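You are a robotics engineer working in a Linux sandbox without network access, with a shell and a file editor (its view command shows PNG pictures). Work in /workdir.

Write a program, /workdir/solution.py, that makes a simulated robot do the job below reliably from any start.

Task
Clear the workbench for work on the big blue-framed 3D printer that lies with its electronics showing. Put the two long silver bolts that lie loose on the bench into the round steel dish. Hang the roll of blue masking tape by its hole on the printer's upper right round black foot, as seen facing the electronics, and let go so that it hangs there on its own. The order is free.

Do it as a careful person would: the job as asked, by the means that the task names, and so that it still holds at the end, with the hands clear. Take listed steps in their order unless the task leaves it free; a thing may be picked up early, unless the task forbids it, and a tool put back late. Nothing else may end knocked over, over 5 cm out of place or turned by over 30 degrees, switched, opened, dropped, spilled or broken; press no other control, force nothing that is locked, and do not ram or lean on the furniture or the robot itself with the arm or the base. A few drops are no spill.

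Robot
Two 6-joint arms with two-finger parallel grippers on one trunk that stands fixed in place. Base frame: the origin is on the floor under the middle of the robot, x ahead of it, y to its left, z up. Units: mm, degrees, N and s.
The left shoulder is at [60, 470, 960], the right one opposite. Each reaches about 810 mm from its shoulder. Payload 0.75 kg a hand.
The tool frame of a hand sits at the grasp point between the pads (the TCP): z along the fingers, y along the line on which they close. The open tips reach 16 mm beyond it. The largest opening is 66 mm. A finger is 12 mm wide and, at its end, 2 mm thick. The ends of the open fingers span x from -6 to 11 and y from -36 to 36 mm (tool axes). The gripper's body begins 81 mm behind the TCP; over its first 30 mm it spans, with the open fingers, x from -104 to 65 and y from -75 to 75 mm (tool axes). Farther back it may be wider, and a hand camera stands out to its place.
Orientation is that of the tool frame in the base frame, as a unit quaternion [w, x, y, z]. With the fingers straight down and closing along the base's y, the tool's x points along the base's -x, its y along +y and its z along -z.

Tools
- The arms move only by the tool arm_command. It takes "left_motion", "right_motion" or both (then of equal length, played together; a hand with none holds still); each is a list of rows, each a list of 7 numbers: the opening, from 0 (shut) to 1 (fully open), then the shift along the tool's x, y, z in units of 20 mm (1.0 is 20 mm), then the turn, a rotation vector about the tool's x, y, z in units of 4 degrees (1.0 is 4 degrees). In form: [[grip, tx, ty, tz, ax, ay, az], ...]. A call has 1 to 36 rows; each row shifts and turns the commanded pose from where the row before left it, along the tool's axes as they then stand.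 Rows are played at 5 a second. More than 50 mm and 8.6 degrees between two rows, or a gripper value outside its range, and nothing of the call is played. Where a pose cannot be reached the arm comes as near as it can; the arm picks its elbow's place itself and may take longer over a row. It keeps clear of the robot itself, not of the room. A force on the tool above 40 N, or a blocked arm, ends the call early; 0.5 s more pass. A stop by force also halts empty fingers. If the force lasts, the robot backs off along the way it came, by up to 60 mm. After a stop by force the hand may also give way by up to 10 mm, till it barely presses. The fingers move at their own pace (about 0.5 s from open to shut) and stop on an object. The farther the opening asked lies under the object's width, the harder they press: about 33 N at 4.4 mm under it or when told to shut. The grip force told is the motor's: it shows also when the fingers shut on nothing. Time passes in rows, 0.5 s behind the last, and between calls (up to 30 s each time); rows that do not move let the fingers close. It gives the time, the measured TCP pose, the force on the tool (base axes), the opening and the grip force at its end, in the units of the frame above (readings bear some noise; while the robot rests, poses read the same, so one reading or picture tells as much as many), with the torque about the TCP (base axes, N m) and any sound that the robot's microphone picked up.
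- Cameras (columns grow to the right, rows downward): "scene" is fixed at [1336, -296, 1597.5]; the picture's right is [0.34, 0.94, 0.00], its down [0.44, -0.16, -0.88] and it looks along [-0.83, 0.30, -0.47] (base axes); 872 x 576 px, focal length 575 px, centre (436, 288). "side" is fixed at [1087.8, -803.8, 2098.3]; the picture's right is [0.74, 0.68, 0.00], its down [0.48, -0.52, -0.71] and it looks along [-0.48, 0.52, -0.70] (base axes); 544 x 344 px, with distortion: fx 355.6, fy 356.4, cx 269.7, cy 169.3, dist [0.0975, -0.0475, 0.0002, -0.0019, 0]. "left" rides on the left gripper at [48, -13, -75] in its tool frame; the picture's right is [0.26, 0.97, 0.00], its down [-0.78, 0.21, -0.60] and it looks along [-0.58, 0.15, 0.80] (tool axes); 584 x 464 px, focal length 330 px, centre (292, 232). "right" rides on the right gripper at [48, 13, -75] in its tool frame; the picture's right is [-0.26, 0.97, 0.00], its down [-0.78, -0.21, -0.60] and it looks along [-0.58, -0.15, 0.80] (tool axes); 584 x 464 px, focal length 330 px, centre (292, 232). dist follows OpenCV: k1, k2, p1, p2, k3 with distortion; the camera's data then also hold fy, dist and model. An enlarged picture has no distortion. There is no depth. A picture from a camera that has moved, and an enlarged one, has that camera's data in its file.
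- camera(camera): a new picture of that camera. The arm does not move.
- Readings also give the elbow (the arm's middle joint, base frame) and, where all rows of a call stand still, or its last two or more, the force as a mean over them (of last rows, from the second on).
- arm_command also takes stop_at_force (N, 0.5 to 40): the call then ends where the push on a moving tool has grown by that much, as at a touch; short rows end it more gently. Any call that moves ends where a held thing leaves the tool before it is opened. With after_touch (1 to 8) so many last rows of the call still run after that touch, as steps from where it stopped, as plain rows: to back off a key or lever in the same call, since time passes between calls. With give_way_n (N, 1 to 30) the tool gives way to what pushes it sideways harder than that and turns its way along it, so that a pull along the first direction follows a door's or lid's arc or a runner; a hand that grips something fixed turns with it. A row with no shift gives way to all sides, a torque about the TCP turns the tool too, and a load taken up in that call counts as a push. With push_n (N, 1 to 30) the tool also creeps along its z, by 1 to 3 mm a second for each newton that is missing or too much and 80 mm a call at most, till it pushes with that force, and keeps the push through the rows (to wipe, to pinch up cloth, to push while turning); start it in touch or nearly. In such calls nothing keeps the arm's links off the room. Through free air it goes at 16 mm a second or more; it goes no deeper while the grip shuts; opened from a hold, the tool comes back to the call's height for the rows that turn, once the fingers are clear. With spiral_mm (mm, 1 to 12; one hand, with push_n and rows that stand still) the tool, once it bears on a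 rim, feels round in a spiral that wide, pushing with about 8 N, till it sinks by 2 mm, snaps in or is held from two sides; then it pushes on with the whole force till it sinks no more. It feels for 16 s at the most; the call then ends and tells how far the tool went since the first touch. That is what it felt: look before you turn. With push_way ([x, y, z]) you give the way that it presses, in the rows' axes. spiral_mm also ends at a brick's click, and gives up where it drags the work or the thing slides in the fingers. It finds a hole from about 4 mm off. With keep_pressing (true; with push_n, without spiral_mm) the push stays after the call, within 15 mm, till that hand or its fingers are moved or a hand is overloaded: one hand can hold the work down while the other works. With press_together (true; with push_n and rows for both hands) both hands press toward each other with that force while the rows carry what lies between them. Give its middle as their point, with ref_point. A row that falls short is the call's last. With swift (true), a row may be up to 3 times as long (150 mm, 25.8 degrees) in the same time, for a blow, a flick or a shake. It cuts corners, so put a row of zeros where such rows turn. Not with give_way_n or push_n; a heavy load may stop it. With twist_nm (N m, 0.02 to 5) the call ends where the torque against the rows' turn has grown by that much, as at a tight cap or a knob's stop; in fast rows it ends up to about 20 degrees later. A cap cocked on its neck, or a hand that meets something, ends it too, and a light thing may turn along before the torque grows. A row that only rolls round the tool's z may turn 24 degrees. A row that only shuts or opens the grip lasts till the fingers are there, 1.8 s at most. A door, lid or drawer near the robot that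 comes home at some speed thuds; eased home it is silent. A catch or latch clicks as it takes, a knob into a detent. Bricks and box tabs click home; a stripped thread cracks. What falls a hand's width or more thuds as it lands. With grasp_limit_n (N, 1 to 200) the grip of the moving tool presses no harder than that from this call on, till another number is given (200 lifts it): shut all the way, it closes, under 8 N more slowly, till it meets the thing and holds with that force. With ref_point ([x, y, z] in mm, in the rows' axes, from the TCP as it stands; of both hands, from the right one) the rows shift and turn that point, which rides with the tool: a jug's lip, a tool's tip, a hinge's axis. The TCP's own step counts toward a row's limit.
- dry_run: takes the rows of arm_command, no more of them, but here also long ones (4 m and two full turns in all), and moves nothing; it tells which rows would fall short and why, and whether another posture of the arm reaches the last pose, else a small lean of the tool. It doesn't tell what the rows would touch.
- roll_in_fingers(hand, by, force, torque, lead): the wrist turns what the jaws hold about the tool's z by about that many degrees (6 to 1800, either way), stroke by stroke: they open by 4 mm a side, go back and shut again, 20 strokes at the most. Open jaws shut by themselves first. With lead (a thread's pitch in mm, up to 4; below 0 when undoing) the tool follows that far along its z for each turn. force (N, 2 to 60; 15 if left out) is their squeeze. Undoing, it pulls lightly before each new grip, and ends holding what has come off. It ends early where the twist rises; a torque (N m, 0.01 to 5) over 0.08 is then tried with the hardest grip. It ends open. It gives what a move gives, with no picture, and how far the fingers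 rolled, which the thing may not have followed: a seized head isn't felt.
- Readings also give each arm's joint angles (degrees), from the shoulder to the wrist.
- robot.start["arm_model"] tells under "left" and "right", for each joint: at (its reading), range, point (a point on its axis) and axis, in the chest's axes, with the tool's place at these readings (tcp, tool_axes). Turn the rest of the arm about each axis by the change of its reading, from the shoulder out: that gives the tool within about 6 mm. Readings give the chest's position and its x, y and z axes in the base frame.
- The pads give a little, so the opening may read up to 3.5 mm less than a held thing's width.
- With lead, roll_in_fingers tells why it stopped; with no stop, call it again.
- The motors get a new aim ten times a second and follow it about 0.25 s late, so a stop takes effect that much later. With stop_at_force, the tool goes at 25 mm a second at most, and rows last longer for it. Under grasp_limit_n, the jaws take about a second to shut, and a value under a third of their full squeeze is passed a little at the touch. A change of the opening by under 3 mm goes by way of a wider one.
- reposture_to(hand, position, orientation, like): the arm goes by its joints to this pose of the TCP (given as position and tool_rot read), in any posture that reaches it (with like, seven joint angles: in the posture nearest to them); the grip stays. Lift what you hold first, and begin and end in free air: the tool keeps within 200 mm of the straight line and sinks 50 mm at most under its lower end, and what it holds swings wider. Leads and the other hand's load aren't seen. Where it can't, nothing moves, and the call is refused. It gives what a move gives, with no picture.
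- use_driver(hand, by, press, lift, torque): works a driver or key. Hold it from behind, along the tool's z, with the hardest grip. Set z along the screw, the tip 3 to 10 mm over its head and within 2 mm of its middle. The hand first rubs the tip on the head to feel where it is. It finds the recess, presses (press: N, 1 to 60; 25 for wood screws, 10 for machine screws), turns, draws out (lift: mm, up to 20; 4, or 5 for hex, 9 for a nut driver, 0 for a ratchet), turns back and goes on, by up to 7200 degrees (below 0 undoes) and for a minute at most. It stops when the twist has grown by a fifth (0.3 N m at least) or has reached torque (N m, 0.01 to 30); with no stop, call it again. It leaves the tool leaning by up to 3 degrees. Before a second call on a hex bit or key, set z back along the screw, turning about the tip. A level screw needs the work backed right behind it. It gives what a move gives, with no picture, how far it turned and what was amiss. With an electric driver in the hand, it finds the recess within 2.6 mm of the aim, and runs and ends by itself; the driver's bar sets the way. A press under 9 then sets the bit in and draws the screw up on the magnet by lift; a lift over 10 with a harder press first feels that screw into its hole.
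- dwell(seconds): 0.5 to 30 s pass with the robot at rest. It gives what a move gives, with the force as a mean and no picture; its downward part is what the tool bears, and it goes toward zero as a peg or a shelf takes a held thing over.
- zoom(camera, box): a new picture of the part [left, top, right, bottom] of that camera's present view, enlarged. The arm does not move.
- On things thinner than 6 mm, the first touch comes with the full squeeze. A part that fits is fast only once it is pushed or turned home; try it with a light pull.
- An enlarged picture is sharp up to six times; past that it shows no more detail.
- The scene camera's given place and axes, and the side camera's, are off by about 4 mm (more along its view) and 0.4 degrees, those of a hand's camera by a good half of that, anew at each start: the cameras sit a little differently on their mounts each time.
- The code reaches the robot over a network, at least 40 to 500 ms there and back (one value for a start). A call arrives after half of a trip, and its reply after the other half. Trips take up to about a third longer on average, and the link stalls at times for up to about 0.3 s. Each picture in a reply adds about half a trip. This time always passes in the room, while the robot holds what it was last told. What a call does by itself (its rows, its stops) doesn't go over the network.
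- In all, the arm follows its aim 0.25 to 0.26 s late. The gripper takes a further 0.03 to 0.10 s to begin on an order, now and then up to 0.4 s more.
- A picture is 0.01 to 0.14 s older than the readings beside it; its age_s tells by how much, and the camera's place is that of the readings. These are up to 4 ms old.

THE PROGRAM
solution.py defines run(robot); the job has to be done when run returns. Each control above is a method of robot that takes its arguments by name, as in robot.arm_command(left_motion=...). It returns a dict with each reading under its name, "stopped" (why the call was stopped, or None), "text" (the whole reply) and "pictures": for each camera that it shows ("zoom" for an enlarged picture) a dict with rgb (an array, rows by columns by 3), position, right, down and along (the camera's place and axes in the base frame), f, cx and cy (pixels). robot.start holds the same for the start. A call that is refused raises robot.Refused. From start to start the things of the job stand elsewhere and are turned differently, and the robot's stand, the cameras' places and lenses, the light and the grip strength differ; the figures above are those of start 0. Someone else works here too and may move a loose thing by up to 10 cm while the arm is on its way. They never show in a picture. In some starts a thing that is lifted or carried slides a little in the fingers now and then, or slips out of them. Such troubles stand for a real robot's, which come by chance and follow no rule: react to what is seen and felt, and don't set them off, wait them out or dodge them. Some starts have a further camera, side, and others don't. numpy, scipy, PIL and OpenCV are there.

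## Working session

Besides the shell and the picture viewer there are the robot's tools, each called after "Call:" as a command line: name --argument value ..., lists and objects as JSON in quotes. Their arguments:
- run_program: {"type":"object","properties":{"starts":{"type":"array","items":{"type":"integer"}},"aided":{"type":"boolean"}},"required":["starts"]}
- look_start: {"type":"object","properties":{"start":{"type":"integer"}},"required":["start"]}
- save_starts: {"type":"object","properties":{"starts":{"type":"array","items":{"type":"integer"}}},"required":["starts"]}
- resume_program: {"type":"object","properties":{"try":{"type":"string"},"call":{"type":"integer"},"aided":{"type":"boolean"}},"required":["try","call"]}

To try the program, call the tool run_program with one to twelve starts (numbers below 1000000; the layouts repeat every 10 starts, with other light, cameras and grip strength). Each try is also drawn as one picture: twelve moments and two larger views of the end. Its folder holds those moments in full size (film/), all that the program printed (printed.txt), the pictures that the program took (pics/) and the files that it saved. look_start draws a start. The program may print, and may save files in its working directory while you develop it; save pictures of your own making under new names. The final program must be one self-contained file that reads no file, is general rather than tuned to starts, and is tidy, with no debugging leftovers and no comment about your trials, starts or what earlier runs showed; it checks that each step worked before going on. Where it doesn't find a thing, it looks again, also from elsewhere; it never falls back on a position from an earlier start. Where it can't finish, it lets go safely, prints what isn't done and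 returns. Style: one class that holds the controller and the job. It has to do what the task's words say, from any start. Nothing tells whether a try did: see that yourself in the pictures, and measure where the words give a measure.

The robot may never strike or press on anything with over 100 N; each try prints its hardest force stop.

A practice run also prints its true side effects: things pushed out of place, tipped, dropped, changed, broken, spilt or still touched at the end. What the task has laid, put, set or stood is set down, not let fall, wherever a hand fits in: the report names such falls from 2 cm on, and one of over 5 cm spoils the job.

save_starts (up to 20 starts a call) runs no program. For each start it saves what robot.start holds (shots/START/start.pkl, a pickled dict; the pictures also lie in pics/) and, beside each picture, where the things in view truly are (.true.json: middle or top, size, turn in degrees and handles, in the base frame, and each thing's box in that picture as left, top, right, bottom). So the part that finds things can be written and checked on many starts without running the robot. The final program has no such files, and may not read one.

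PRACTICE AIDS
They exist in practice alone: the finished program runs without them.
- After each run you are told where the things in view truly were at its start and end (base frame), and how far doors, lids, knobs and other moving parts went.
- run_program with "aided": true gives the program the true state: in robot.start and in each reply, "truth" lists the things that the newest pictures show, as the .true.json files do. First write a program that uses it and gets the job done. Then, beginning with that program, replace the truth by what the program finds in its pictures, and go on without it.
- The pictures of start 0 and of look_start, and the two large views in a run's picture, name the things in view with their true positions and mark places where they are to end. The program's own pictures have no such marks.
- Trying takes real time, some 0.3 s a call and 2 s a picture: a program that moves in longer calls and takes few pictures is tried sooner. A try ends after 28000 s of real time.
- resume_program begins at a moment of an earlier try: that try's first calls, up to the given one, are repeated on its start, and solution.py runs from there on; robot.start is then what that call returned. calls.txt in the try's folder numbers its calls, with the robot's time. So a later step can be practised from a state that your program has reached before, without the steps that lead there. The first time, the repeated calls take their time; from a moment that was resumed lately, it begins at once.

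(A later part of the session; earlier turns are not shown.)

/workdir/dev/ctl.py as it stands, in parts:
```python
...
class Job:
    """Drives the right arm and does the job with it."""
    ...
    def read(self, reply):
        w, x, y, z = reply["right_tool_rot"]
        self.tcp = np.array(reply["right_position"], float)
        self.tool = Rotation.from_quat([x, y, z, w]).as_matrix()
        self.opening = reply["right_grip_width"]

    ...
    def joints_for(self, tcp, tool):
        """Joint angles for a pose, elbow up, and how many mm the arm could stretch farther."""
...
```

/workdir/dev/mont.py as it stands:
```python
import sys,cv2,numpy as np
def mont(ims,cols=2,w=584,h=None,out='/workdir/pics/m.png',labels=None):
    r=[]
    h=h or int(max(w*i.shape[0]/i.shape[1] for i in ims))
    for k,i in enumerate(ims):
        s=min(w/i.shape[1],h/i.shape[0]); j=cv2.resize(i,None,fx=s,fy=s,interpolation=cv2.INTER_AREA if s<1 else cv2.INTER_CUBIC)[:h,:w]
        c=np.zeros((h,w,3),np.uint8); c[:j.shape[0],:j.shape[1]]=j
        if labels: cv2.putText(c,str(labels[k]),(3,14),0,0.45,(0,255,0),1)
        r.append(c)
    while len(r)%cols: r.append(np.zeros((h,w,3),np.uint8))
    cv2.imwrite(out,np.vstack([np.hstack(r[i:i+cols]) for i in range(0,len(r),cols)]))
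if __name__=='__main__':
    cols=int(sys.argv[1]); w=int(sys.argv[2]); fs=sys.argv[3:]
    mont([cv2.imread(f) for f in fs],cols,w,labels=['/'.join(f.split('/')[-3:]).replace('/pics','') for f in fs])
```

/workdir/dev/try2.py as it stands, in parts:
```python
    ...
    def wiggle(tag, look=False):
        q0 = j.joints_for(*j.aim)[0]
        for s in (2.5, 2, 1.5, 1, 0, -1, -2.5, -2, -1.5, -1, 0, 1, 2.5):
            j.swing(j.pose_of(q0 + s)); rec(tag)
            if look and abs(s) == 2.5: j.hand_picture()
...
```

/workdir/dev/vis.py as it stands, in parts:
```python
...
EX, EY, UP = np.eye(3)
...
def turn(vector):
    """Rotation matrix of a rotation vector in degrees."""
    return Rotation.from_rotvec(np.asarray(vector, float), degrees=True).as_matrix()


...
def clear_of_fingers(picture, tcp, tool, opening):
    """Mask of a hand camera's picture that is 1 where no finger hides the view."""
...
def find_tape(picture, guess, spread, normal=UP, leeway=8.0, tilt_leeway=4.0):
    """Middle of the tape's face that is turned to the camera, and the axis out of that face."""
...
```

Call:
run_program --starts '[1,2,6]' --aided true

```text
start 1: the program ran to its end; ended at 116 s after 95 calls; force stops 0; side effects: none; picture: runs/007_start1/film.png
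truly, at the start (base frame, mm): 40 mm M5 bolt middle [456.0, -329.0, 849.0], turned 104.0 degrees; bolt dish middle [610.0, -230.0, 866.0], turned -90.0 degrees; 40 mm M5 bolt middle [443.0, -224.0, 849.0], turned -67.0 degrees; masking tape middle [570.0, -50.0, 857.0], turned -90.0 degrees; belt end middle [519.0, 626.0, 1266.0], turned to 0.0 degrees (shut 0.0, open 85.0); rubber foot middle [288.0, 558.0, 1281.0], turned -90.0 degrees; jumper bag middle [393.0, 733.0, 848.0], turned -90.0 degrees; belt end middle [519.0, 635.0, 909.0], turned to 0.0 degrees (shut 0.0, open 85.0); precision screwdriver middle [471.0, 685.0, 853.0], turned -39.0 degrees; hex driver middle [527.0, 742.0, 856.0], turned 10.0 degrees; rubber foot middle [288.0, 558.0, 868.0], turned -90.0 degrees; stepper driver middle [334.0, 396.0, 1139.0], turned -90.0 degrees; hex driver middle [652.0, 775.0, 855.0], turned -4.0 degrees; 3D printer middle [531.0, 350.0, 1066.0], turned -90.0 degrees
truly, at the end (base frame, mm): 40 mm M5 bolt middle [456.0, -329.0, 849.0], turned 104.0 degrees; bolt dish middle [610.0, -230.0, 866.0], turned -90.0 degrees; 40 mm M5 bolt middle [443.0, -224.0, 849.0], turned -67.0 degrees; masking tape middle [570.0, -50.0, 857.0], turned -90.0 degrees; rubber foot middle [288.0, 141.0, 1281.0], turned -90.0 degrees; upper right motor pulley middle [327.0, 189.0, 1296.0], turned to -0.0 degrees (shut 0.0, open 360.0); printer power switch middle [334.0, 228.0, 1307.0], turned to -11.0 degrees (shut -11.0, open 11.0); belt end middle [519.0, 626.0, 1266.0], turned to 0.0 degrees (shut 0.0, open 85.0); rubber foot middle [288.0, 558.0, 1281.0], turned -90.0 degrees; belt end middle [519.0, 72.0, 1267.0], turned to -0.0 degrees (shut 0.0, open 85.0); jumper bag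 middle [393.0, 733.0, 848.0], turned -90.0 degrees; stepper driver middle [334.0, 396.0, 1139.0], turned -90.0 degrees; belt end middle [519.0, 635.0, 909.0], turned to 0.0 degrees (shut 0.0, open 85.0); precision screwdriver middle [471.0, 685.0, 853.0], turned -39.0 degrees; wireless antenna middle [323.0, 343.0, 1028.0], turned to 0.0 degrees (shut 0.0, open 90.0); hex driver middle [527.0, 742.0, 856.0], turned 10.0 degrees
truly, parts that move: belt end turns from 0 (shut) to 85 (open) degrees: 0 at the start, 0 to 0 on the way, 0 at the end; belt end turns from 0 (shut) to 85 (open) degrees: 0 at the start, 0 to 0 on the way, 0 at the end; belt end turns from 0 (shut) to 85 (open) degrees: -0 at the start, -0 to -0 on the way, -0 at the end; tweezers leg turns from 0 (shut) to 4 (open) degrees: -0 at the start, -0 to -0 on the way, -0 at the end; belt end turns from 0 (shut) to 85 (open) degrees: -0 at the start, -0 to -0 on the way, -0 at the end; printer power switch turns from -11 (shut) to 11 (open) degrees: -11 at the start, -11 to -11 on the way, -11 at the end; wireless antenna turns from 0 (shut) to 90 (open) degrees: 0 at the start, 0 to 0 on the way, 0 at the end; upper right motor pulley turns from 0 (shut) to 360 (open) degrees: -0 at the start, -0 to -0 on the way, -0 at the end

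start 2: the program ran to its end; ended at 115 s after 94 calls; force stops 0; side effects: none; picture: runs/007_start2/film.png
truly, at the start (base frame, mm): 40 mm M5 bolt middle [579.0, -413.0, 849.0], turned -117.0 degrees; bolt dish middle [610.0, -280.0, 866.0], turned -90.0 degrees; 40 mm M5 bolt middle [385.0, -239.0, 849.0], turned 175.0 degrees; masking tape middle [570.0, -100.0, 857.0], turned -90.0 degrees; rubber foot middle [288.0, 508.0, 1281.0], turned -90.0 degrees; jumper bag middle [393.0, 683.0, 848.0], turned -90.0 degrees; hex driver middle [527.0, 692.0, 856.0], turned 10.0 degrees; precision screwdriver middle [471.0, 635.0, 853.0], turned -39.0 degrees; belt end middle [519.0, 585.0, 909.0], turned to 0.0 degrees (shut 0.0, open 85.0); hex driver middle [652.0, 725.0, 855.0], turned -4.0 degrees
truly, at the end (base frame, mm): 40 mm M5 bolt middle [579.0, -413.0, 849.0], turned -117.0 degrees; bolt dish middle [610.0, -280.0, 866.0], turned -90.0 degrees; 40 mm M5 bolt middle [385.0, -239.0, 849.0], turned 175.0 degrees; masking tape middle [570.0, -100.0, 857.0], turned -90.0 degrees; rubber foot middle [288.0, 91.0, 1281.0], turned -90.0 degrees; upper right motor pulley middle [327.0, 139.0, 1296.0], turned to -0.0 degrees (shut 0.0, open 360.0); belt end middle [519.0, 22.0, 1267.0], turned to -0.0 degrees (shut 0.0, open 85.0); rubber foot middle [288.0, 508.0, 1281.0], turned -90.0 degrees; jumper bag middle [393.0, 683.0, 848.0], turned -90.0 degrees; hex driver middle [527.0, 692.0, 856.0], turned 10.0 degrees; precision screwdriver middle [471.0, 635.0, 853.0], turned -39.0 degrees; 3D printer middle [531.0, 300.0, 1066.0], turned -90.0 degrees; belt end middle [519.0, 585.0, 909.0], turned to 0.0 degrees (shut 0.0, open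 85.0); rubber foot middle [288.0, 91.0, 868.0], turned -90.0 degrees; hex driver middle [652.0, 725.0, 855.0], turned -4.0 degrees; belt end middle [519.0, 25.0, 913.0], turned to -0.0 degrees (shut 0.0, open 85.0)
truly, parts that move: belt end turns from 0 (shut) to 85 (open) degrees: 0 at the start, 0 to 0 on the way, -0 at the end; tweezers leg turns from 0 (shut) to 4 (open) degrees: -0 at the start, -0 to -0 on the way, -0 at the end; bit case lid turns from 0 (shut) to 163 (open) degrees: 163 at the start, 163 to 163 on the way, 163 at the end; belt end turns from 0 (shut) to 85 (open) degrees: -0 at the start, -0 to -0 on the way, -0 at the end; belt end turns from 0 (shut) to 85 (open) degrees: -0 at the start, -0 to -0 on the way, -0 at the end; belt end turns from 0 (shut) to 85 (open) degrees: 0 at the start, 0 to 0 on the way, 0 at the end; upper right motor pulley turns from 0 (shut) to 360 (open) degrees: -0 at the start, -0 to -0 on the way, -0 at the end

start 6: the program ran to its end; ended at 114 s after 95 calls; force stops 0; side effects: none; picture: runs/007_start6/film.png
truly, at the start (base frame, mm): 40 mm M5 bolt middle [514.0, -337.0, 849.0], turned -112.0 degrees; bolt dish middle [610.0, -230.0, 866.0], turned -90.0 degrees; 40 mm M5 bolt middle [368.0, -238.0, 849.0], turned 3.0 degrees; masking tape middle [570.0, -50.0, 857.0], turned -90.0 degrees; jumper bag middle [393.0, 733.0, 848.0], turned -90.0 degrees; belt end middle [519.0, 635.0, 909.0], turned to 0.0 degrees (shut 0.0, open 85.0); precision screwdriver middle [471.0, 685.0, 853.0], turned -39.0 degrees; hex driver middle [527.0, 742.0, 856.0], turned 10.0 degrees; hex driver middle [652.0, 775.0, 855.0], turned -4.0 degrees
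truly, at the end (base frame, mm): 40 mm M5 bolt middle [514.0, -337.0, 849.0], turned -112.0 degrees; bolt dish middle [610.0, -230.0, 866.0], turned -90.0 degrees; 40 mm M5 bolt middle [368.0, -238.0, 849.0], turned 3.0 degrees; masking tape middle [570.0, -50.0, 857.0], turned -90.0 degrees; rubber foot middle [288.0, 141.0, 1281.0], turned -90.0 degrees; upper right motor pulley middle [327.0, 189.0, 1296.0], turned to -0.0 degrees (shut 0.0, open 360.0); belt end middle [519.0, 72.0, 1267.0], turned to -0.0 degrees (shut 0.0, open 85.0); jumper bag middle [393.0, 733.0, 848.0], turned -90.0 degrees; belt end middle [519.0, 635.0, 909.0], turned to 0.0 degrees (shut 0.0, open 85.0); precision screwdriver middle [471.0, 685.0, 853.0], turned -39.0 degrees; hex driver middle [527.0, 742.0, 856.0], turned 10.0 degrees; 3D printer middle [531.0, 350.0, 1066.0], turned -90.0 degrees; rubber foot middle [288.0, 141.0, 868.0], turned -90.0 degrees; hex driver middle [652.0, 775.0, 855.0], turned -4.0 degrees; belt end middle [519.0, 75.0, 913.0], turned to -0.0 degrees (shut 0.0, open 85.0); print head middle [538.0, 321.0, 975.0], slid to 0.0 (shut -160.0, open 110.0)
truly, parts that move: belt end turns from 0 (shut) to 85 (open) degrees: 0 at the start, 0 to 0 on the way, -0 at the end; tweezers leg turns from 0 (shut) to 4 (open) degrees: -0 at the start, -0 to -0 on the way, -0 at the end; bit case lid turns from 0 (shut) to 163 (open) degrees: 163 at the start, 163 to 163 on the way, 163 at the end; belt end turns from 0 (shut) to 85 (open) degrees: -0 at the start, -0 to -0 on the way, -0 at the end; belt end turns from 0 (shut) to 85 (open) degrees: -0 at the start, -0 to -0 on the way, -0 at the end; belt end turns from 0 (shut) to 85 (open) degrees: 0 at the start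, 0 to 0 on the way, 0 at the end; upper right motor pulley turns from 0 (shut) to 360 (open) degrees: -0 at the start, -0 to -0 on the way, -0 at the end; print head slides from -160 (shut) to 110 (open) mm: 0 at the start, 0 to 0 on the way, 0 at the end
```

```bash
cd /workdir; cat > dev/ld.py <<'E'
import sys,pickle,glob,os,cv2,numpy as np
sys.path.insert(0,'/workdir/dev')
_s=open('/workdir/dev/vis.py').read()+open('/workdir/dev/ctl.py').read() if not os.path.exists('/workdir/dev/main.py') else open('/workdir/dev/main.py').read()
def note(*a): pass
exec(_s)
from mont import mont
np.set_printoptions(precision=1,suppress=True,linewidth=220)
class _R: start=pickle.load(open('/workdir/shots/0/start.pkl','rb'))
J=Job(_R)
def load(f):
    d=pickle.load(open(f,'rb')); c=dict(d['pic']); c['rgb']=cv2.imdecode(c['rgb'],1)
    w,x,y,z=d['q']; d['R']=Rotation.from_quat([x,y,z,w]).as_matrix(); d['p']=np.array(d['p'])
    c['clear']=clear_of_fingers(c,d['p'],d['R'],d['w']) if d['cam']=='right' else np.ones(c['rgb'].shape[:2],np.float32)
    return c,d
def tr(d,name): return [np.array(t['centre']) for t in d['truth'] if t['name']==name]
E
cat > dev/t7.py <<'E'
from ld import *
for st in (1,2):
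    D=pickle.load(open(f'/workdir/runs/007_start{st}/data.pkl','rb'))
    for tag in ('bolt','tape','hang'):
        d=[x for x in D if x['tag']==tag]
        print(st,tag,d[0]['q'])
        L=np.array([x['aim']-x['q'] for x in d])
        if st==1: print(np.array2string(L.T,precision=1))
        else: print(np.array2string(L[[6,12]],precision=2))
E
cd dev; python3 t7.py
```

```text
1 bolt [ 26.2   6.3 100.3   1.   65.3   6.5]
[[ 0.4 -0.  -0.1 -0.1 -0.2 -0.4 -0.3  0.1  0.1  0.2  0.2  0.3  0.1]
 [ 0.2 -0.3 -0.7 -1.3 -1.6 -1.6 -1.6 -1.1 -0.5 -0.   0.5  0.5  0.2]
 [ 0.2 -0.3 -0.4 -0.3 -0.4 -0.3 -0.3  0.3  0.2  0.4  0.2  0.2  0.2]
 [ 0.3  0.1  0.5  0.3  0.1  0.5  0.3  0.4  0.6  0.4  0.4  0.4  0.6]
 [ 0.3 -0.2 -0.4 -0.5 -0.4 -0.3 -0.5 -0.1  0.1 -0.1  0.2  0.2  0.2]
 [ 0.4 -0.1 -0.3 -0.5 -0.3 -0.3 -0.4 -0.1  0.1  0.3  0.   0.4  0.1]]
1 tape [ 43.2  32.9  51.1   1.1  81.2 163.2]
[[-0.  -0.3 -0.4 -0.3 -0.4 -0.5 -0.4 -0.  -0.1 -0.  -0.1 -0.   0.1]
 [ 0.  -0.5 -1.  -1.5 -2.4 -2.3 -2.7 -1.8 -1.4 -0.8 -0.3 -0.4 -0.1]
 [-0.1 -0.5 -0.2  0.  -0.5 -0.6  0.4  0.5  0.9  0.9  0.5  0.7  0. ]
 [ 0.9  0.4  0.5  0.5  0.5  0.5  0.3  0.4  0.6  0.6  0.7  0.6  0.5]
 [ 0.3  0.2 -0.3 -0.5 -0.3 -0.2 -0.8 -0.1 -0.4 -0.5 -0.  -0.3  0.2]
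 [ 0.2 -0.  -0.1 -0.  -0.4 -0.3 -0.2  0.1  0.1  0.3 -0.1  0.3  0.2]]
1 hang [ 97.6  16.6  72.3 -69.4  62.1 151.3]
[[-0.1 -0.5 -0.5 -0.4 -0.5 -0.6 -0.7 -0.3 -0.3 -0.1 -0.4 -0.2 -0.2]
 [-0.4 -1.  -1.4 -1.9 -2.4 -2.4 -2.4 -1.9 -1.4 -0.9 -0.  -0.  -0. ]
 [-0.1 -0.5 -0.4 -0.7 -0.8 -0.9 -0.7 -0.2 -0.5 -0.7 -0.6 -0.8 -0.8]
 [ 0.8  0.5  0.   0.1  0.1  0.1  0.3  0.5  0.9  0.8  1.   1.1  0.8]
 [-0.  -0.5 -0.6 -0.3 -0.3 -0.4 -0.5 -0.   0.2  0.4 -0.2 -0.1  0.3]
 [-0.  -0.2  0.2  0.1 -0.1  0.1  0.1  0.2 -0.5 -0.1 -0.4 -0.4 -0. ]]
2 bolt [ 26.3   6.3 100.    0.8  65.4   6.9]
[[ 0.22 -1.9  -0.15 -0.18 -0.4   0.53]
 [ 0.17  0.11  0.81  0.48  0.24  0.26]]
2 tape [ 39.9  22.6  78.4   0.1  60.1 167.5]
[[-0.46 -2.3  -0.08  0.64 -0.69 -0.64]
 [ 0.1   0.25  0.27  0.9   0.08  0.08]]
2 hang [ 98.3   6.2  86.5 -71.8  61.5 156.2]
[[-0.71 -2.03 -1.16  0.66 -0.63 -0.5 ]
 [-0.24 -0.08 -0.72  1.29  0.14 -0.79]]
```

```bash
cd /workdir/dev; cat > t8.py <<'E'
from ld import *
def grav(q):
    # gravity torque per joint for a rough mass model (N m)
    b,s,e,r,p,t=q; Rb=turn(b*UP); U=Rb@turn((s+J.crook)*EY); Fo=Rb@turn((s+e)*EY); W=Fo@turn(r*UP); T=W@turn(p*EY)@turn(t*UP)
    el=U[:,2]*306; wr=el+Fo[:,2]*300
    M=[(0.8,el*0.65,1),(0.32,el+Fo[:,2]*110,2),(0.41,el+Fo[:,2]*250,3),(0.12,wr+T[:,2]*45,4),(0.65,wr+T@np.array([-10,0,105.]),5)]
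    ax=[UP,Rb[:,1],Rb[:,1],Fo[:,2],W[:,1],T[:,2]]; pt=[0*el,0*el,el,el,wr,wr]
    return np.array([sum(np.cross(c-pt[k],-9.81e-3*m*UP)@ax[k] for m,c,l in M if l>=k) for k in range(6)])
if __name__=='__main__':
  ALL={}
  for st in (1,2,6):
    obs=[]
    for f in sorted(glob.glob(f'/workdir/runs/007_start{st}/*_right_run.pkl')+glob.glob(f'/workdir/runs/007_start{st}/*wiggle.pkl')):
        c,d=load(f); t=tr(d,'masking tape')[0]; t[2]=870
        if d['p'][2]>1180: continue
        r=find_tape(c,t,(40,40),UP,15,15)
        if r is None or r[2]<0.5: print('skip',f[-20:],r and r[2]); continue
        q=J.joints_for(d['p'],d['R'])[0]
        obs.append((q,d['R'].T@(r[0]-d['p']),d['R'].T@r[1],t))
        if st==1: print(q,r[0]-t,r[1][:2]*57.3,round(r[2],2),np.array2string(grav(q),precision=2))
    ALL[st]=obs
  pickle.dump(ALL,open('/workdir/dev/obs.pkl','wb'))
E
python3 t8.py
```

```text
[ 21.   32.   61.   36.2  68.1 -80.1] [-1.7  2.3 15.3] [ 4.3 -4.6] 0.86 [ 0.    8.02  3.87 -0.44  0.19 -0.01]
[ 28.4  11.9  92.7  25.6  40.4 -50.1] [-1.1 -2.6  5.6] [ 5.2 -5.2] 0.82 [ 0.    6.34  3.97 -0.23  0.39 -0.01]
[ 28.8  21.2  79.6  24.4  47.  -44.8] [-2.9 -1.1  6.6] [ 4.9 -4.7] 0.82 [ 0.    7.24  3.99 -0.24  0.38 -0.  ]
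[ 25.   11.9  93.8  33.4  42.3 -40.3] [-0.1 -1.7  9.6] [ 5.4 -5.4] 0.83 [ 0.    6.32  3.93 -0.27  0.33  0.01]
[ 29.7  15.5  79.4  17.1  53.2 -35.2] [-6.9  1.5  5. ] [ 4.7 -4.5] 0.84 [ 0.    6.76  4.03 -0.2   0.41 -0.  ]
[ 33.2  14.9  91.1  15.2  36.  -29.7] [-1.9 -6.   1.1] [ 5.2 -4.8] 0.76 [ 0.    6.64  3.97 -0.12  0.47 -0.  ]
[ 39.   32.2  48.5  -0.9  74.9 -23.8] [-12.9   0.3  -1.7] [ 4.5 -3.6] 0.7 [ 0.    8.09  3.92 -0.01  0.35 -0.01]
[ 36.4  18.   85.6   5.9  39.9 -18.9] [-3.5 -6.5 -1.7] [ 5.  -4.5] 0.84 [ 0.    6.96  3.99 -0.06  0.47 -0.01]
[ 46.2  17.8  81.8 -19.4  48.1  40.2] [-7.4 -9.5 -9.9] [ 4.7 -3.8] 0.67 [0.   6.94 4.   0.2  0.4  0.  ]
[ 54.8  40.7  46.  -32.7  78.3  57.2] [-10.9  -8.5 -15. ] [ 4.4 -3.5] 0.63 [ 0.    8.59  3.82  0.42  0.19 -0.01]
[ 46.8  44.8  30.  -15.7  88.3  61. ] [-12.5  -1.2  -7.8] [ 4.6 -3.9] 0.62 [0.   8.75 3.72 0.24 0.24 0.01]
[ 51.9  29.5  70.8 -32.2  58.   69.7] [ -6.6 -13.5 -12.2] [ 4.8 -3.4] 0.55 [0.   7.82 3.87 0.36 0.23 0.01]
[ 18.4  22.8  78.3  42.8  61.8 107.3] [ 2.9  3.9 19.3] [ 3.7 -5.7] 0.61 [ 0.    7.17  3.77 -0.39  0.11 -0.  ]
skip t1/044_right_run.pkl 0.4777777777777778
[ 24.5  22.   76.6  29.1  59.8 116.8] [ 0.   2.5 13.1] [ 4.1 -5.7] 0.52 [ 0.    7.14  3.82 -0.26  0.2   0.  ]
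[ 29.4  36.3  39.1  16.1  87.1 118.1] [-11.3   6.3   8.9] [ 4.2 -5.7] 0.65 [ 0.    8.15  3.68 -0.14  0.19  0.01]
[ 33.9  11.4  94.6  16.1  38.  140.6] [-0.4 -4.1  1.3] [ 4.4 -5.3] 0.65 [ 0.    6.2   3.86 -0.09  0.36  0.01]
[ 35.6  13.3  91.5  11.7  39.2 141.5] [-1.6 -4.4 -0.3] [ 4.5 -5.1] 0.74 [ 0.    6.4   3.88 -0.06  0.37  0.01]
[ 27.8  38.1  45.4  22.3  80.3 152.8] [-5.6  3.4  9.8] [ 3.6 -5.2] 0.67 [ 0.    8.34  3.74 -0.25  0.14 -0.01]
[ 40.8  32.2  49.1  -1.1  78.8 160.8] [-10.6   0.9  -2.1] [ 4.  -4.6] 0.68 [0.   7.94 3.76 0.03 0.19 0.01]
skip 058_right_wiggle.pkl 0.48333333333333334
[ 38.5  30.6  45.6  -3.3  77.3 158.6] [-12.8   6.8   0.9] [ 3.6 -4.3] 1.0 [0.   7.83 3.78 0.06 0.27 0.01]
skip 072_right_wiggle.pkl 0.48333333333333334
skip 057_right_wiggle.pkl 0.28888888888888886
skip 071_right_wiggle.pkl 0.29444444444444445
skip 058_right_wiggle.pkl 0.4
skip 072_right_wiggle.pkl 0.4111111111111111
```

```bash
cd /workdir; ls; ls dev runs; cat dev/vis.py
```

```text
dev
pics
runs
shots
solution.py
start0
dev:
base.py
base2.py
ctl.py
kin.py
ld.py
lg.sh
mont.py
obs.pkl
ov.py
rec.py
t1.py
t2.py
t3.py
t4.py
t5.py
t6.py
t7.py
t8.py
try1.py
try2.py
vis.py

runs:
002_start19
003_start19
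004_start19
005_start5
005_start7
006_start1
007_start1
007_start2
007_start6
import cv2
import numpy as np
from scipy.ndimage import map_coordinates
from scipy.optimize import least_squares, minimize
from scipy.spatial.transform import Rotation

EX, EY, UP = np.eye(3)
BENCH_Z = 845.0
BOLT_LENGTH, BOLT_AXIS_HEIGHT = 45.0, 3.4
DISH_RADIUS, DISH_HEIGHT, DISH_FLOOR = 59.0, 42.0, 14.0
TAPE_RADIUS, CORE_RADIUS, HOLE_RADIUS, TAPE_WIDTH = 56.0, 41.0, 38.0, 25.0
FOOT_RADIUS, FOOT_LENGTH = 19.0, 17.0
FRAME_SIZE = np.array([412.0, 440.0, 440.0])
TIP = np.array([2.5, 0.0, 16.0])
FULL_OPENING, MAX_ROWS = 66.0, 36
FOOT_FROM_CORNER = np.array([-69.0, 18.0, 426.0])


def unit(vector):
    return np.asarray(vector, float) / np.linalg.norm(vector)


def heading(degrees):
    return np.array([np.cos(np.radians(degrees)), np.sin(np.radians(degrees)), 0.0])


def bearing(vector):
    return float(np.degrees(np.arctan2(vector[1], vector[0])))


def wrap(degrees, period=360.0):
    return (degrees + period / 2) % period - period / 2


def turn(vector):
    """Rotation matrix of a rotation vector in degrees."""
    return Rotation.from_rotvec(np.asarray(vector, float), degrees=True).as_matrix()


def turn_vector(matrix):
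    return Rotation.from_matrix(matrix).as_rotvec(degrees=True)


def axes(z, x):
    """Right-handed axes as columns: z as given, x as near as can be to the given one."""
    z = unit(z)
    x = unit(x - z * (x @ z))
    return np.column_stack([x, np.cross(z, x), z])


def spokes(normal, count):
    """Unit vectors evenly spread in the plane across a normal."""
    plane = axes(normal, EY if abs(normal[1]) < 0.8 else EX)
    angles = np.arange(count) * 2 * np.pi / count
    return np.outer(np.cos(angles), plane[:, 0]) + np.outer(np.sin(angles), plane[:, 1])


def project(picture, points):
    """Pixels (column, row) of points; those behind the camera land far outside."""
    offset = np.asarray(points, float) - picture["position"]
    depth = offset @ picture["along"]
    pixels = np.stack([offset @ picture["right"], offset @ picture["down"]], -1)
    pixels = pixels * picture["f"] / np.maximum(depth, 1.0)[..., None] + [picture["cx"] - 0.5, picture["cy"] - 0.5]
    return np.where(depth[..., None] > 1.0, pixels, -1e4)


def sample(image, pixels):
    return map_coordinates(image, [pixels[..., 1], pixels[..., 0]], order=1, output=np.float32)


def pixel_size(picture, point):
    return max((point - picture["position"]) @ picture["along"], 20.0) / picture["f"]


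def clear_of_fingers(picture, tcp, tool, opening):
    """Mask of a hand camera's picture that is 1 where no finger hides the view."""
    clear = np.ones(picture["rgb"].shape[:2], np.uint8)
    for side in (-1, 1):
        corners = [[x, side * (opening / 2 + y), z] for z, xs, ys in FINGER_SECTIONS for x in xs for y in ys]
        pixels = project(picture, tcp + np.array(corners) @ tool.T)
        cv2.fillConvexPoly(clear, cv2.convexHull(pixels.round().astype(np.int32)), 0)
    return clear.astype(np.float32)


FINGER_SECTIONS = ((17.0, (-4.5, 9.5), (-1.0, 3.5)), (-30.0, (-24.0, 18.0), (2.0, 24.0)), (-50.0, (-31.0, 28.0), (3.0, 30.0)))


def plane_view(picture, centre, half, step, plane=np.eye(3)):
    """The picture laid onto a plane: colours, a mask of what is seen, and each cell's place."""
    rows, columns = (np.arange(-h, h + step / 2, step) for h in np.broadcast_to(half, 2))
    places = centre + rows[:, None, None] * plane[:, 0] + columns[None, :, None] * plane[:, 1]
    pixels = project(picture, places).astype(np.float32)
    rgb, shrink = picture["rgb"], step / pixel_size(picture, centre)
    if shrink > 1.3:
        rgb = cv2.GaussianBlur(rgb, (0, 0), 0.4 * shrink)
    colours = cv2.remap(rgb, pixels, None, cv2.INTER_LINEAR, borderMode=cv2.BORDER_REPLICATE)
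    return colours, cv2.remap(picture["clear"], pixels, None, cv2.INTER_LINEAR) > 0.99, places


def blueness(rgb):
    """Log ratio of blue to red: wood lies far below zero, steel near it and blue things above."""
    rgb = rgb.astype(np.float32) + 8
    return np.log(rgb[..., 2] / rgb[..., 0])


def ring_mean(values, seen, inner, outer, step):
    """Mean of the seen values in a ring round each cell, and the share of the ring that is seen."""
    reach = int(outer / step) + 1
    radius = np.hypot(*np.mgrid[-reach:reach + 1, -reach:reach + 1]) * step
    kernel = ((radius >= inner) & (radius <= outer)).astype(np.float32)
    kernel /= kernel.sum()
    share = cv2.filter2D(seen.astype(np.float32), -1, kernel, borderType=cv2.BORDER_CONSTANT)
    total = cv2.filter2D((values * seen).astype(np.float32), -1, kernel, borderType=cv2.BORDER_CONSTANT)
    return total / np.maximum(share, 0.02), share


def find_edges(picture, image, points, ways, reach, contrast):
    """Searches from each point along its way, reach mm to both sides, for the steepest rise of
    the image. Gives the edge pixels, the ways in the picture and which searches found an edge."""
    start = project(picture, points)
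    way = project(picture, points + ways) - start
    scale = np.maximum(np.linalg.norm(way, axis=1), 1e-6)
    way /= scale[:, None]
    span = int(np.clip(reach * np.median(scale), 3, 60))
    steps = np.arange(-span - 2, span + 2.1, 0.5)
    lines = start[:, None] + steps[None, :, None] * way[:, None]
    values, clear = sample(image, lines), sample(picture["clear"], lines) > 0.99
    rise = np.where(clear[:, 8:] & clear[:, :-8], values[:, 7:-1] - values[:, 1:-7], 0.0)
    best = np.clip(rise.argmax(1), 3, rise.shape[1] - 4)
    near = best[:, None] + np.arange(-3, 4)
    weights = np.maximum(np.take_along_axis(rise, near, 1) - 0.6 * rise.max(1)[:, None], 0) + 1e-9
    shift = (weights * steps[4:-4][near]).sum(1) / weights.sum(1)
    found = (rise.max(1) > contrast) & (rise.argmax(1) == best) & (np.take_along_axis(rise, near, 1) != 0).all(1)
    return start + shift[:, None] * way, way, found


def fit_outline(picture, outline, centre, normal, reaches, leeway, tilt_leeway):
    """Fits a round thing's centre and axis to the edges in a picture. outline(centre, normal)
    lists (image, points, ways, contrast). The leeways tell how far the guess may be off, along
    its axis in mm and in tilt in degrees. Gives centre, axis and the share of edges that agree."""
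    plane = axes(normal, EY if abs(normal[1]) < 0.8 else EX)
    pose = lambda v: (centre + plane @ v[:3], turn(plane[:, :2] @ v[3:]) @ plane[:, 2])
    tolerance = max(0.7, 0.4 / pixel_size(picture, centre))
    values = np.zeros(5)
    for reach in reaches:
        parts = outline(*pose(values))
        edges, ways, found = (np.concatenate(a) for a in zip(*(find_edges(picture, *p[:3], reach, p[3]) for p in parts)))
        if found.sum() < 12:
            return centre, normal, 0.0
        middle, axis = pose(values)
        offsets = np.concatenate([p[1] for p in parts])[found] - middle

        def misses(v):
            place, tilted = pose(v)
            lean = turn(np.degrees(np.cross(axis, tilted)))
            return ((project(picture, place + offsets @ lean.T) - edges[found]) * ways[found]).sum(1) / tolerance

        def residuals(v):
            miss = misses(v)
            return np.r_[np.sign(miss) * np.sqrt(np.log1p(miss ** 2)), v[2] / leeway, v[3:] / tilt_leeway]

        values = least_squares(lambda v: np.r_[misses(v), 3 * v[2] / leeway, 3 * v[3:] / tilt_leeway], values, loss="soft_l1", max_nfev=15).x
        values = least_squares(residuals, values, max_nfev=15).x
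    return *pose(values), float((abs(misses(values)) < 1.5).sum() / len(found))


def find_tape(picture, guess, spread, normal=UP, leeway=8.0, tilt_leeway=4.0):
    """Middle of the tape's face that is turned to the camera, and the axis out of that face."""
    plane = axes(normal, EY if abs(normal[1]) < 0.8 else EX)
    colours, seen, places = plane_view(picture, guess, np.add(spread, 60.0), 2.0, plane)
    blue = np.clip(blueness(colours), -0.3, 0.2) * 2 + 0.6
    face, share = ring_mean(blue, seen, CORE_RADIUS + 2, TAPE_RADIUS - 2, 2.0)
    core, _ = ring_mean(blue, seen, CORE_RADIUS - 8, CORE_RADIUS - 1, 2.0)
    score = np.where(share > 0.2, (face - core) * np.minimum(share + 0.5, 1.0), 0.0)[30:-30, 30:-30]
    if score.max() < 0.35:
        return None
    centre = places[30:-30, 30:-30][np.unravel_index(score.argmax(), score.shape)]
    rgb = cv2.GaussianBlur(picture["rgb"], (0, 0), 0.7).astype(np.float32)
    image = rgb[..., 2] - rgb[..., 0]

    def outline(middle, axis):
        out = spokes(axis, 90)
        rim = middle + TAPE_RADIUS * out
        wall_seen = ((picture["position"] - rim) * out).sum(1) > 0
        return [(image, middle + CORE_RADIUS * out, out, 8.0),
                (image, rim - np.outer(wall_seen, TAPE_WIDTH * axis), -out, 8.0)]

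    centre, axis, agree = fit_outline(picture, outline, centre, normal, (8.0, 4.0, 2.0), leeway, tilt_leeway)
    return (centre, axis, agree) if agree > 0.15 else None


def wood_level(colours, seen):
    """Blueness of the bench top, which fills most of a view of the bench."""
    bright = seen & (colours[..., 0] > 0.6 * np.percentile(colours[..., 0][seen], 75))
    return min(float(np.percentile(blueness(colours)[bright], 35)), -0.3)


def find_dish(picture, guess, spread, leeway=8.0):
    """Middle of the dish's rim."""
    colours, seen, places = plane_view(picture, guess, np.add(spread, 80.0), 2.0)
    if seen.sum() < 500:
        return None
    wood = wood_level(colours, seen)
    grey = 1 - blueness(colours) / wood
    steel = np.clip((grey - 0.2) / 0.3, 0, 1) * (blueness(colours) < 0.25) * (colours.max(2) > 35)
    inside, share = ring_mean(steel, seen, 30.0, DISH_RADIUS - 2, 2.0)
    outside, _ = ring_mean(steel, seen, DISH_RADIUS + 3, DISH_RADIUS + 12, 2.0)
    score = np.where(share > 0.25, (inside - outside) * np.minimum(share + 0.5, 1.0), 0.0)[40:-40, 40:-40]
    if score.max() < 0.4:
        return None
    centre = places[40:-40, 40:-40][np.unravel_index(score.argmax(), score.shape)]
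    image = blueness(cv2.GaussianBlur(picture["rgb"], (0, 0), 0.7)) / -wood

    def outline(middle, axis):
        out = spokes(axis, 120)
        return [(image, middle + DISH_RADIUS * out, -out, 0.12)]

    centre, _, agree = fit_outline(picture, outline, centre, UP, (8.0, 4.0, 2.5), leeway, 1.0)
    return (centre, score.max(), agree) if agree > 0.15 else None


def frame_points():
    """Points on the middle lines of the printer frame's bars, from its lower right corner."""
    corners = [np.array([x, y, z]) for x in (0, 1) for y in (0, 1) for z in (0, 1)]
    along = np.linspace(0.03, 0.97, 25)[:, None]
    bars = [a + along * (b - a) for a in corners for b in corners
            if (b - a).min() == 0 and (b - a).sum() == 1 and (b[0] == 1 or b[1] == 0 or a[2] == 1)]
    return np.vstack(bars) * FRAME_SIZE


def find_printer(picture):
    """Lower right corner of the printer's frame on the robot's side, and the printer's axes."""
    blue = (blueness(picture["rgb"]) > 0.3).astype(np.float32)
    bars = frame_points()

    def cover(v, image):
        corner = np.array([v[0], v[1], BENCH_Z + 10.0])
        return float(sample(image, project(picture, corner + bars @ turn(v[2] * UP).T)).mean())

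    image = cv2.GaussianBlur(blue, (0, 0), 8)
    grid = [(x, y, 0.0) for x in range(200, 600, 15) for y in range(-150, 400, 15)]
    best = max(grid, key=lambda v: cover(v, image))
    for blur in (8, 4):
        image = cv2.GaussianBlur(blue, (0, 0), blur)
        simplex = np.vstack([best, best + np.diag([8.0, 8.0, 2.0])])
        best = minimize(lambda v: 0.002 * v[2] ** 2 - cover(v, image), best, method="Nelder-Mead", options={"initial_simplex": simplex}).x
    return best, cover(best, blue)


def metal_on_wood(colours, seen, step):
    """How far each cell differs from the wood round it: in greyness alone, and all told."""
    wood = wood_level(colours, seen)
    red = colours[..., 0].astype(np.float32) + 8
    woody = seen & (blueness(colours) < 0.5 * wood)
    woody &= red > 0.55 * np.percentile(red[woody], 70) if woody.any() else False
    weight = woody.astype(np.float32)
    spread = lambda a: cv2.GaussianBlur(a, (0, 0), 6.0 / step) + 0.02 * cv2.blur(a, (int(90 / step),) * 2)
    filled = spread(colours * weight[..., None]) / (spread(weight)[..., None] + 1e-6)
    ground = cv2.medianBlur(np.where(woody[..., None], colours, filled).astype(np.uint8), int(12 / step) * 2 + 1)
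    level = np.minimum(blueness(ground), -0.3)
    grey = np.clip((blueness(colours) - blueness(ground)) / -level, 0, 1)
    shade = np.log((ground[..., 0].astype(np.float32) + 8) / red)
    return grey * seen, np.clip(grey + 0.7 * np.maximum(shade, 0), 0, 1) * seen, shade


def bolt_scores(odd):
    """For each cell of a 1 mm grid, how well a bolt fits there, and at which angle."""
    rows, columns = np.mgrid[-36:37, -36:37]
    best, angles = np.zeros(odd.shape, np.float32), np.zeros(odd.shape)
    for angle in range(0, 180, 9):
        way = heading(angle)
        u, v = rows * way[0] + columns * way[1], columns * way[0] - rows * way[1]

        def strip(u0, u1, v0, v1):
            kernel = np.clip(np.minimum(u - u0, u1 - u) + 0.5, 0, 1) * np.clip(np.minimum(v - v0, v1 - v) + 0.5, 0, 1)
            return cv2.filter2D(odd, -1, (kernel / kernel.sum()).astype(np.float32))

        shank = np.min([strip(u0, u0 + 14, -2.5, 2.5) for u0 in (-21, -7, 7)], 0)
        flanks = np.maximum(strip(-18, 18, 7, 13), strip(-18, 18, -13, -7))
        beyond = np.maximum(strip(-34, -27, -2.5, 2.5), strip(27, 34, -2.5, 2.5))
        score = shank - flanks - 0.5 * beyond
        angles[score > best] = angle
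        best = np.maximum(best, score)
    return best, angles


def find_bolts(picture, guess, spread):
    """Bolts lying on the bench, best first, each as (middle, direction, score)."""
    margin = 45
    colours, seen, places = plane_view(picture, guess, np.add(spread, margin), 1.0)
    if seen.sum() < 2000:
        return []
    grey, odd, shade = metal_on_wood(colours, seen, 1.0)
    disc = lambda size: cv2.getStructuringElement(cv2.MORPH_ELLIPSE, (size, size))
    bulky = cv2.morphologyEx((odd > 0.4).astype(np.uint8), cv2.MORPH_OPEN, disc(15))
    bulky = cv2.dilate(bulky, disc(5)) > 0
    best, angles = bolt_scores(odd * ~bulky)
    best *= np.pad(np.ones(np.subtract(best.shape, 2 * margin)), margin)
    bolts = []
    while best.max() > 0.2:
        cell = np.unravel_index(best.argmax(), best.shape)
        score, middle, way = float(best[cell]), places[cell], heading(angles[cell])
        lengthwise, sideways = abs((places - middle) @ way), abs((places - middle) @ np.cross(UP, way))
        best[(lengthwise < 30) & (sideways < 7)] = 0
        shank = (lengthwise < 19) & (sideways < 2.5)
        if (not seen[shank].all() or shade[shank].mean() > 0.85 or grey[shank].mean() < 0.15
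                or blueness(colours[shank]).mean() > 0.15):
            continue
        near = (lengthwise < 26) & (sideways < 5.5) & ~bulky
        weights = np.maximum(np.minimum(odd[near], 0.6 * odd[shank].mean() + grey[near]) - 0.4 * odd[shank].mean(), 0)
        middle = np.average(places[near], 0, weights)
        way = np.linalg.eigh(np.cov(places[near].T, aweights=weights))[1][:, 2]
        bolts.append((middle, way, score, float(shade[shank].mean()), float(grey[shank].mean())))
    return bolts
```

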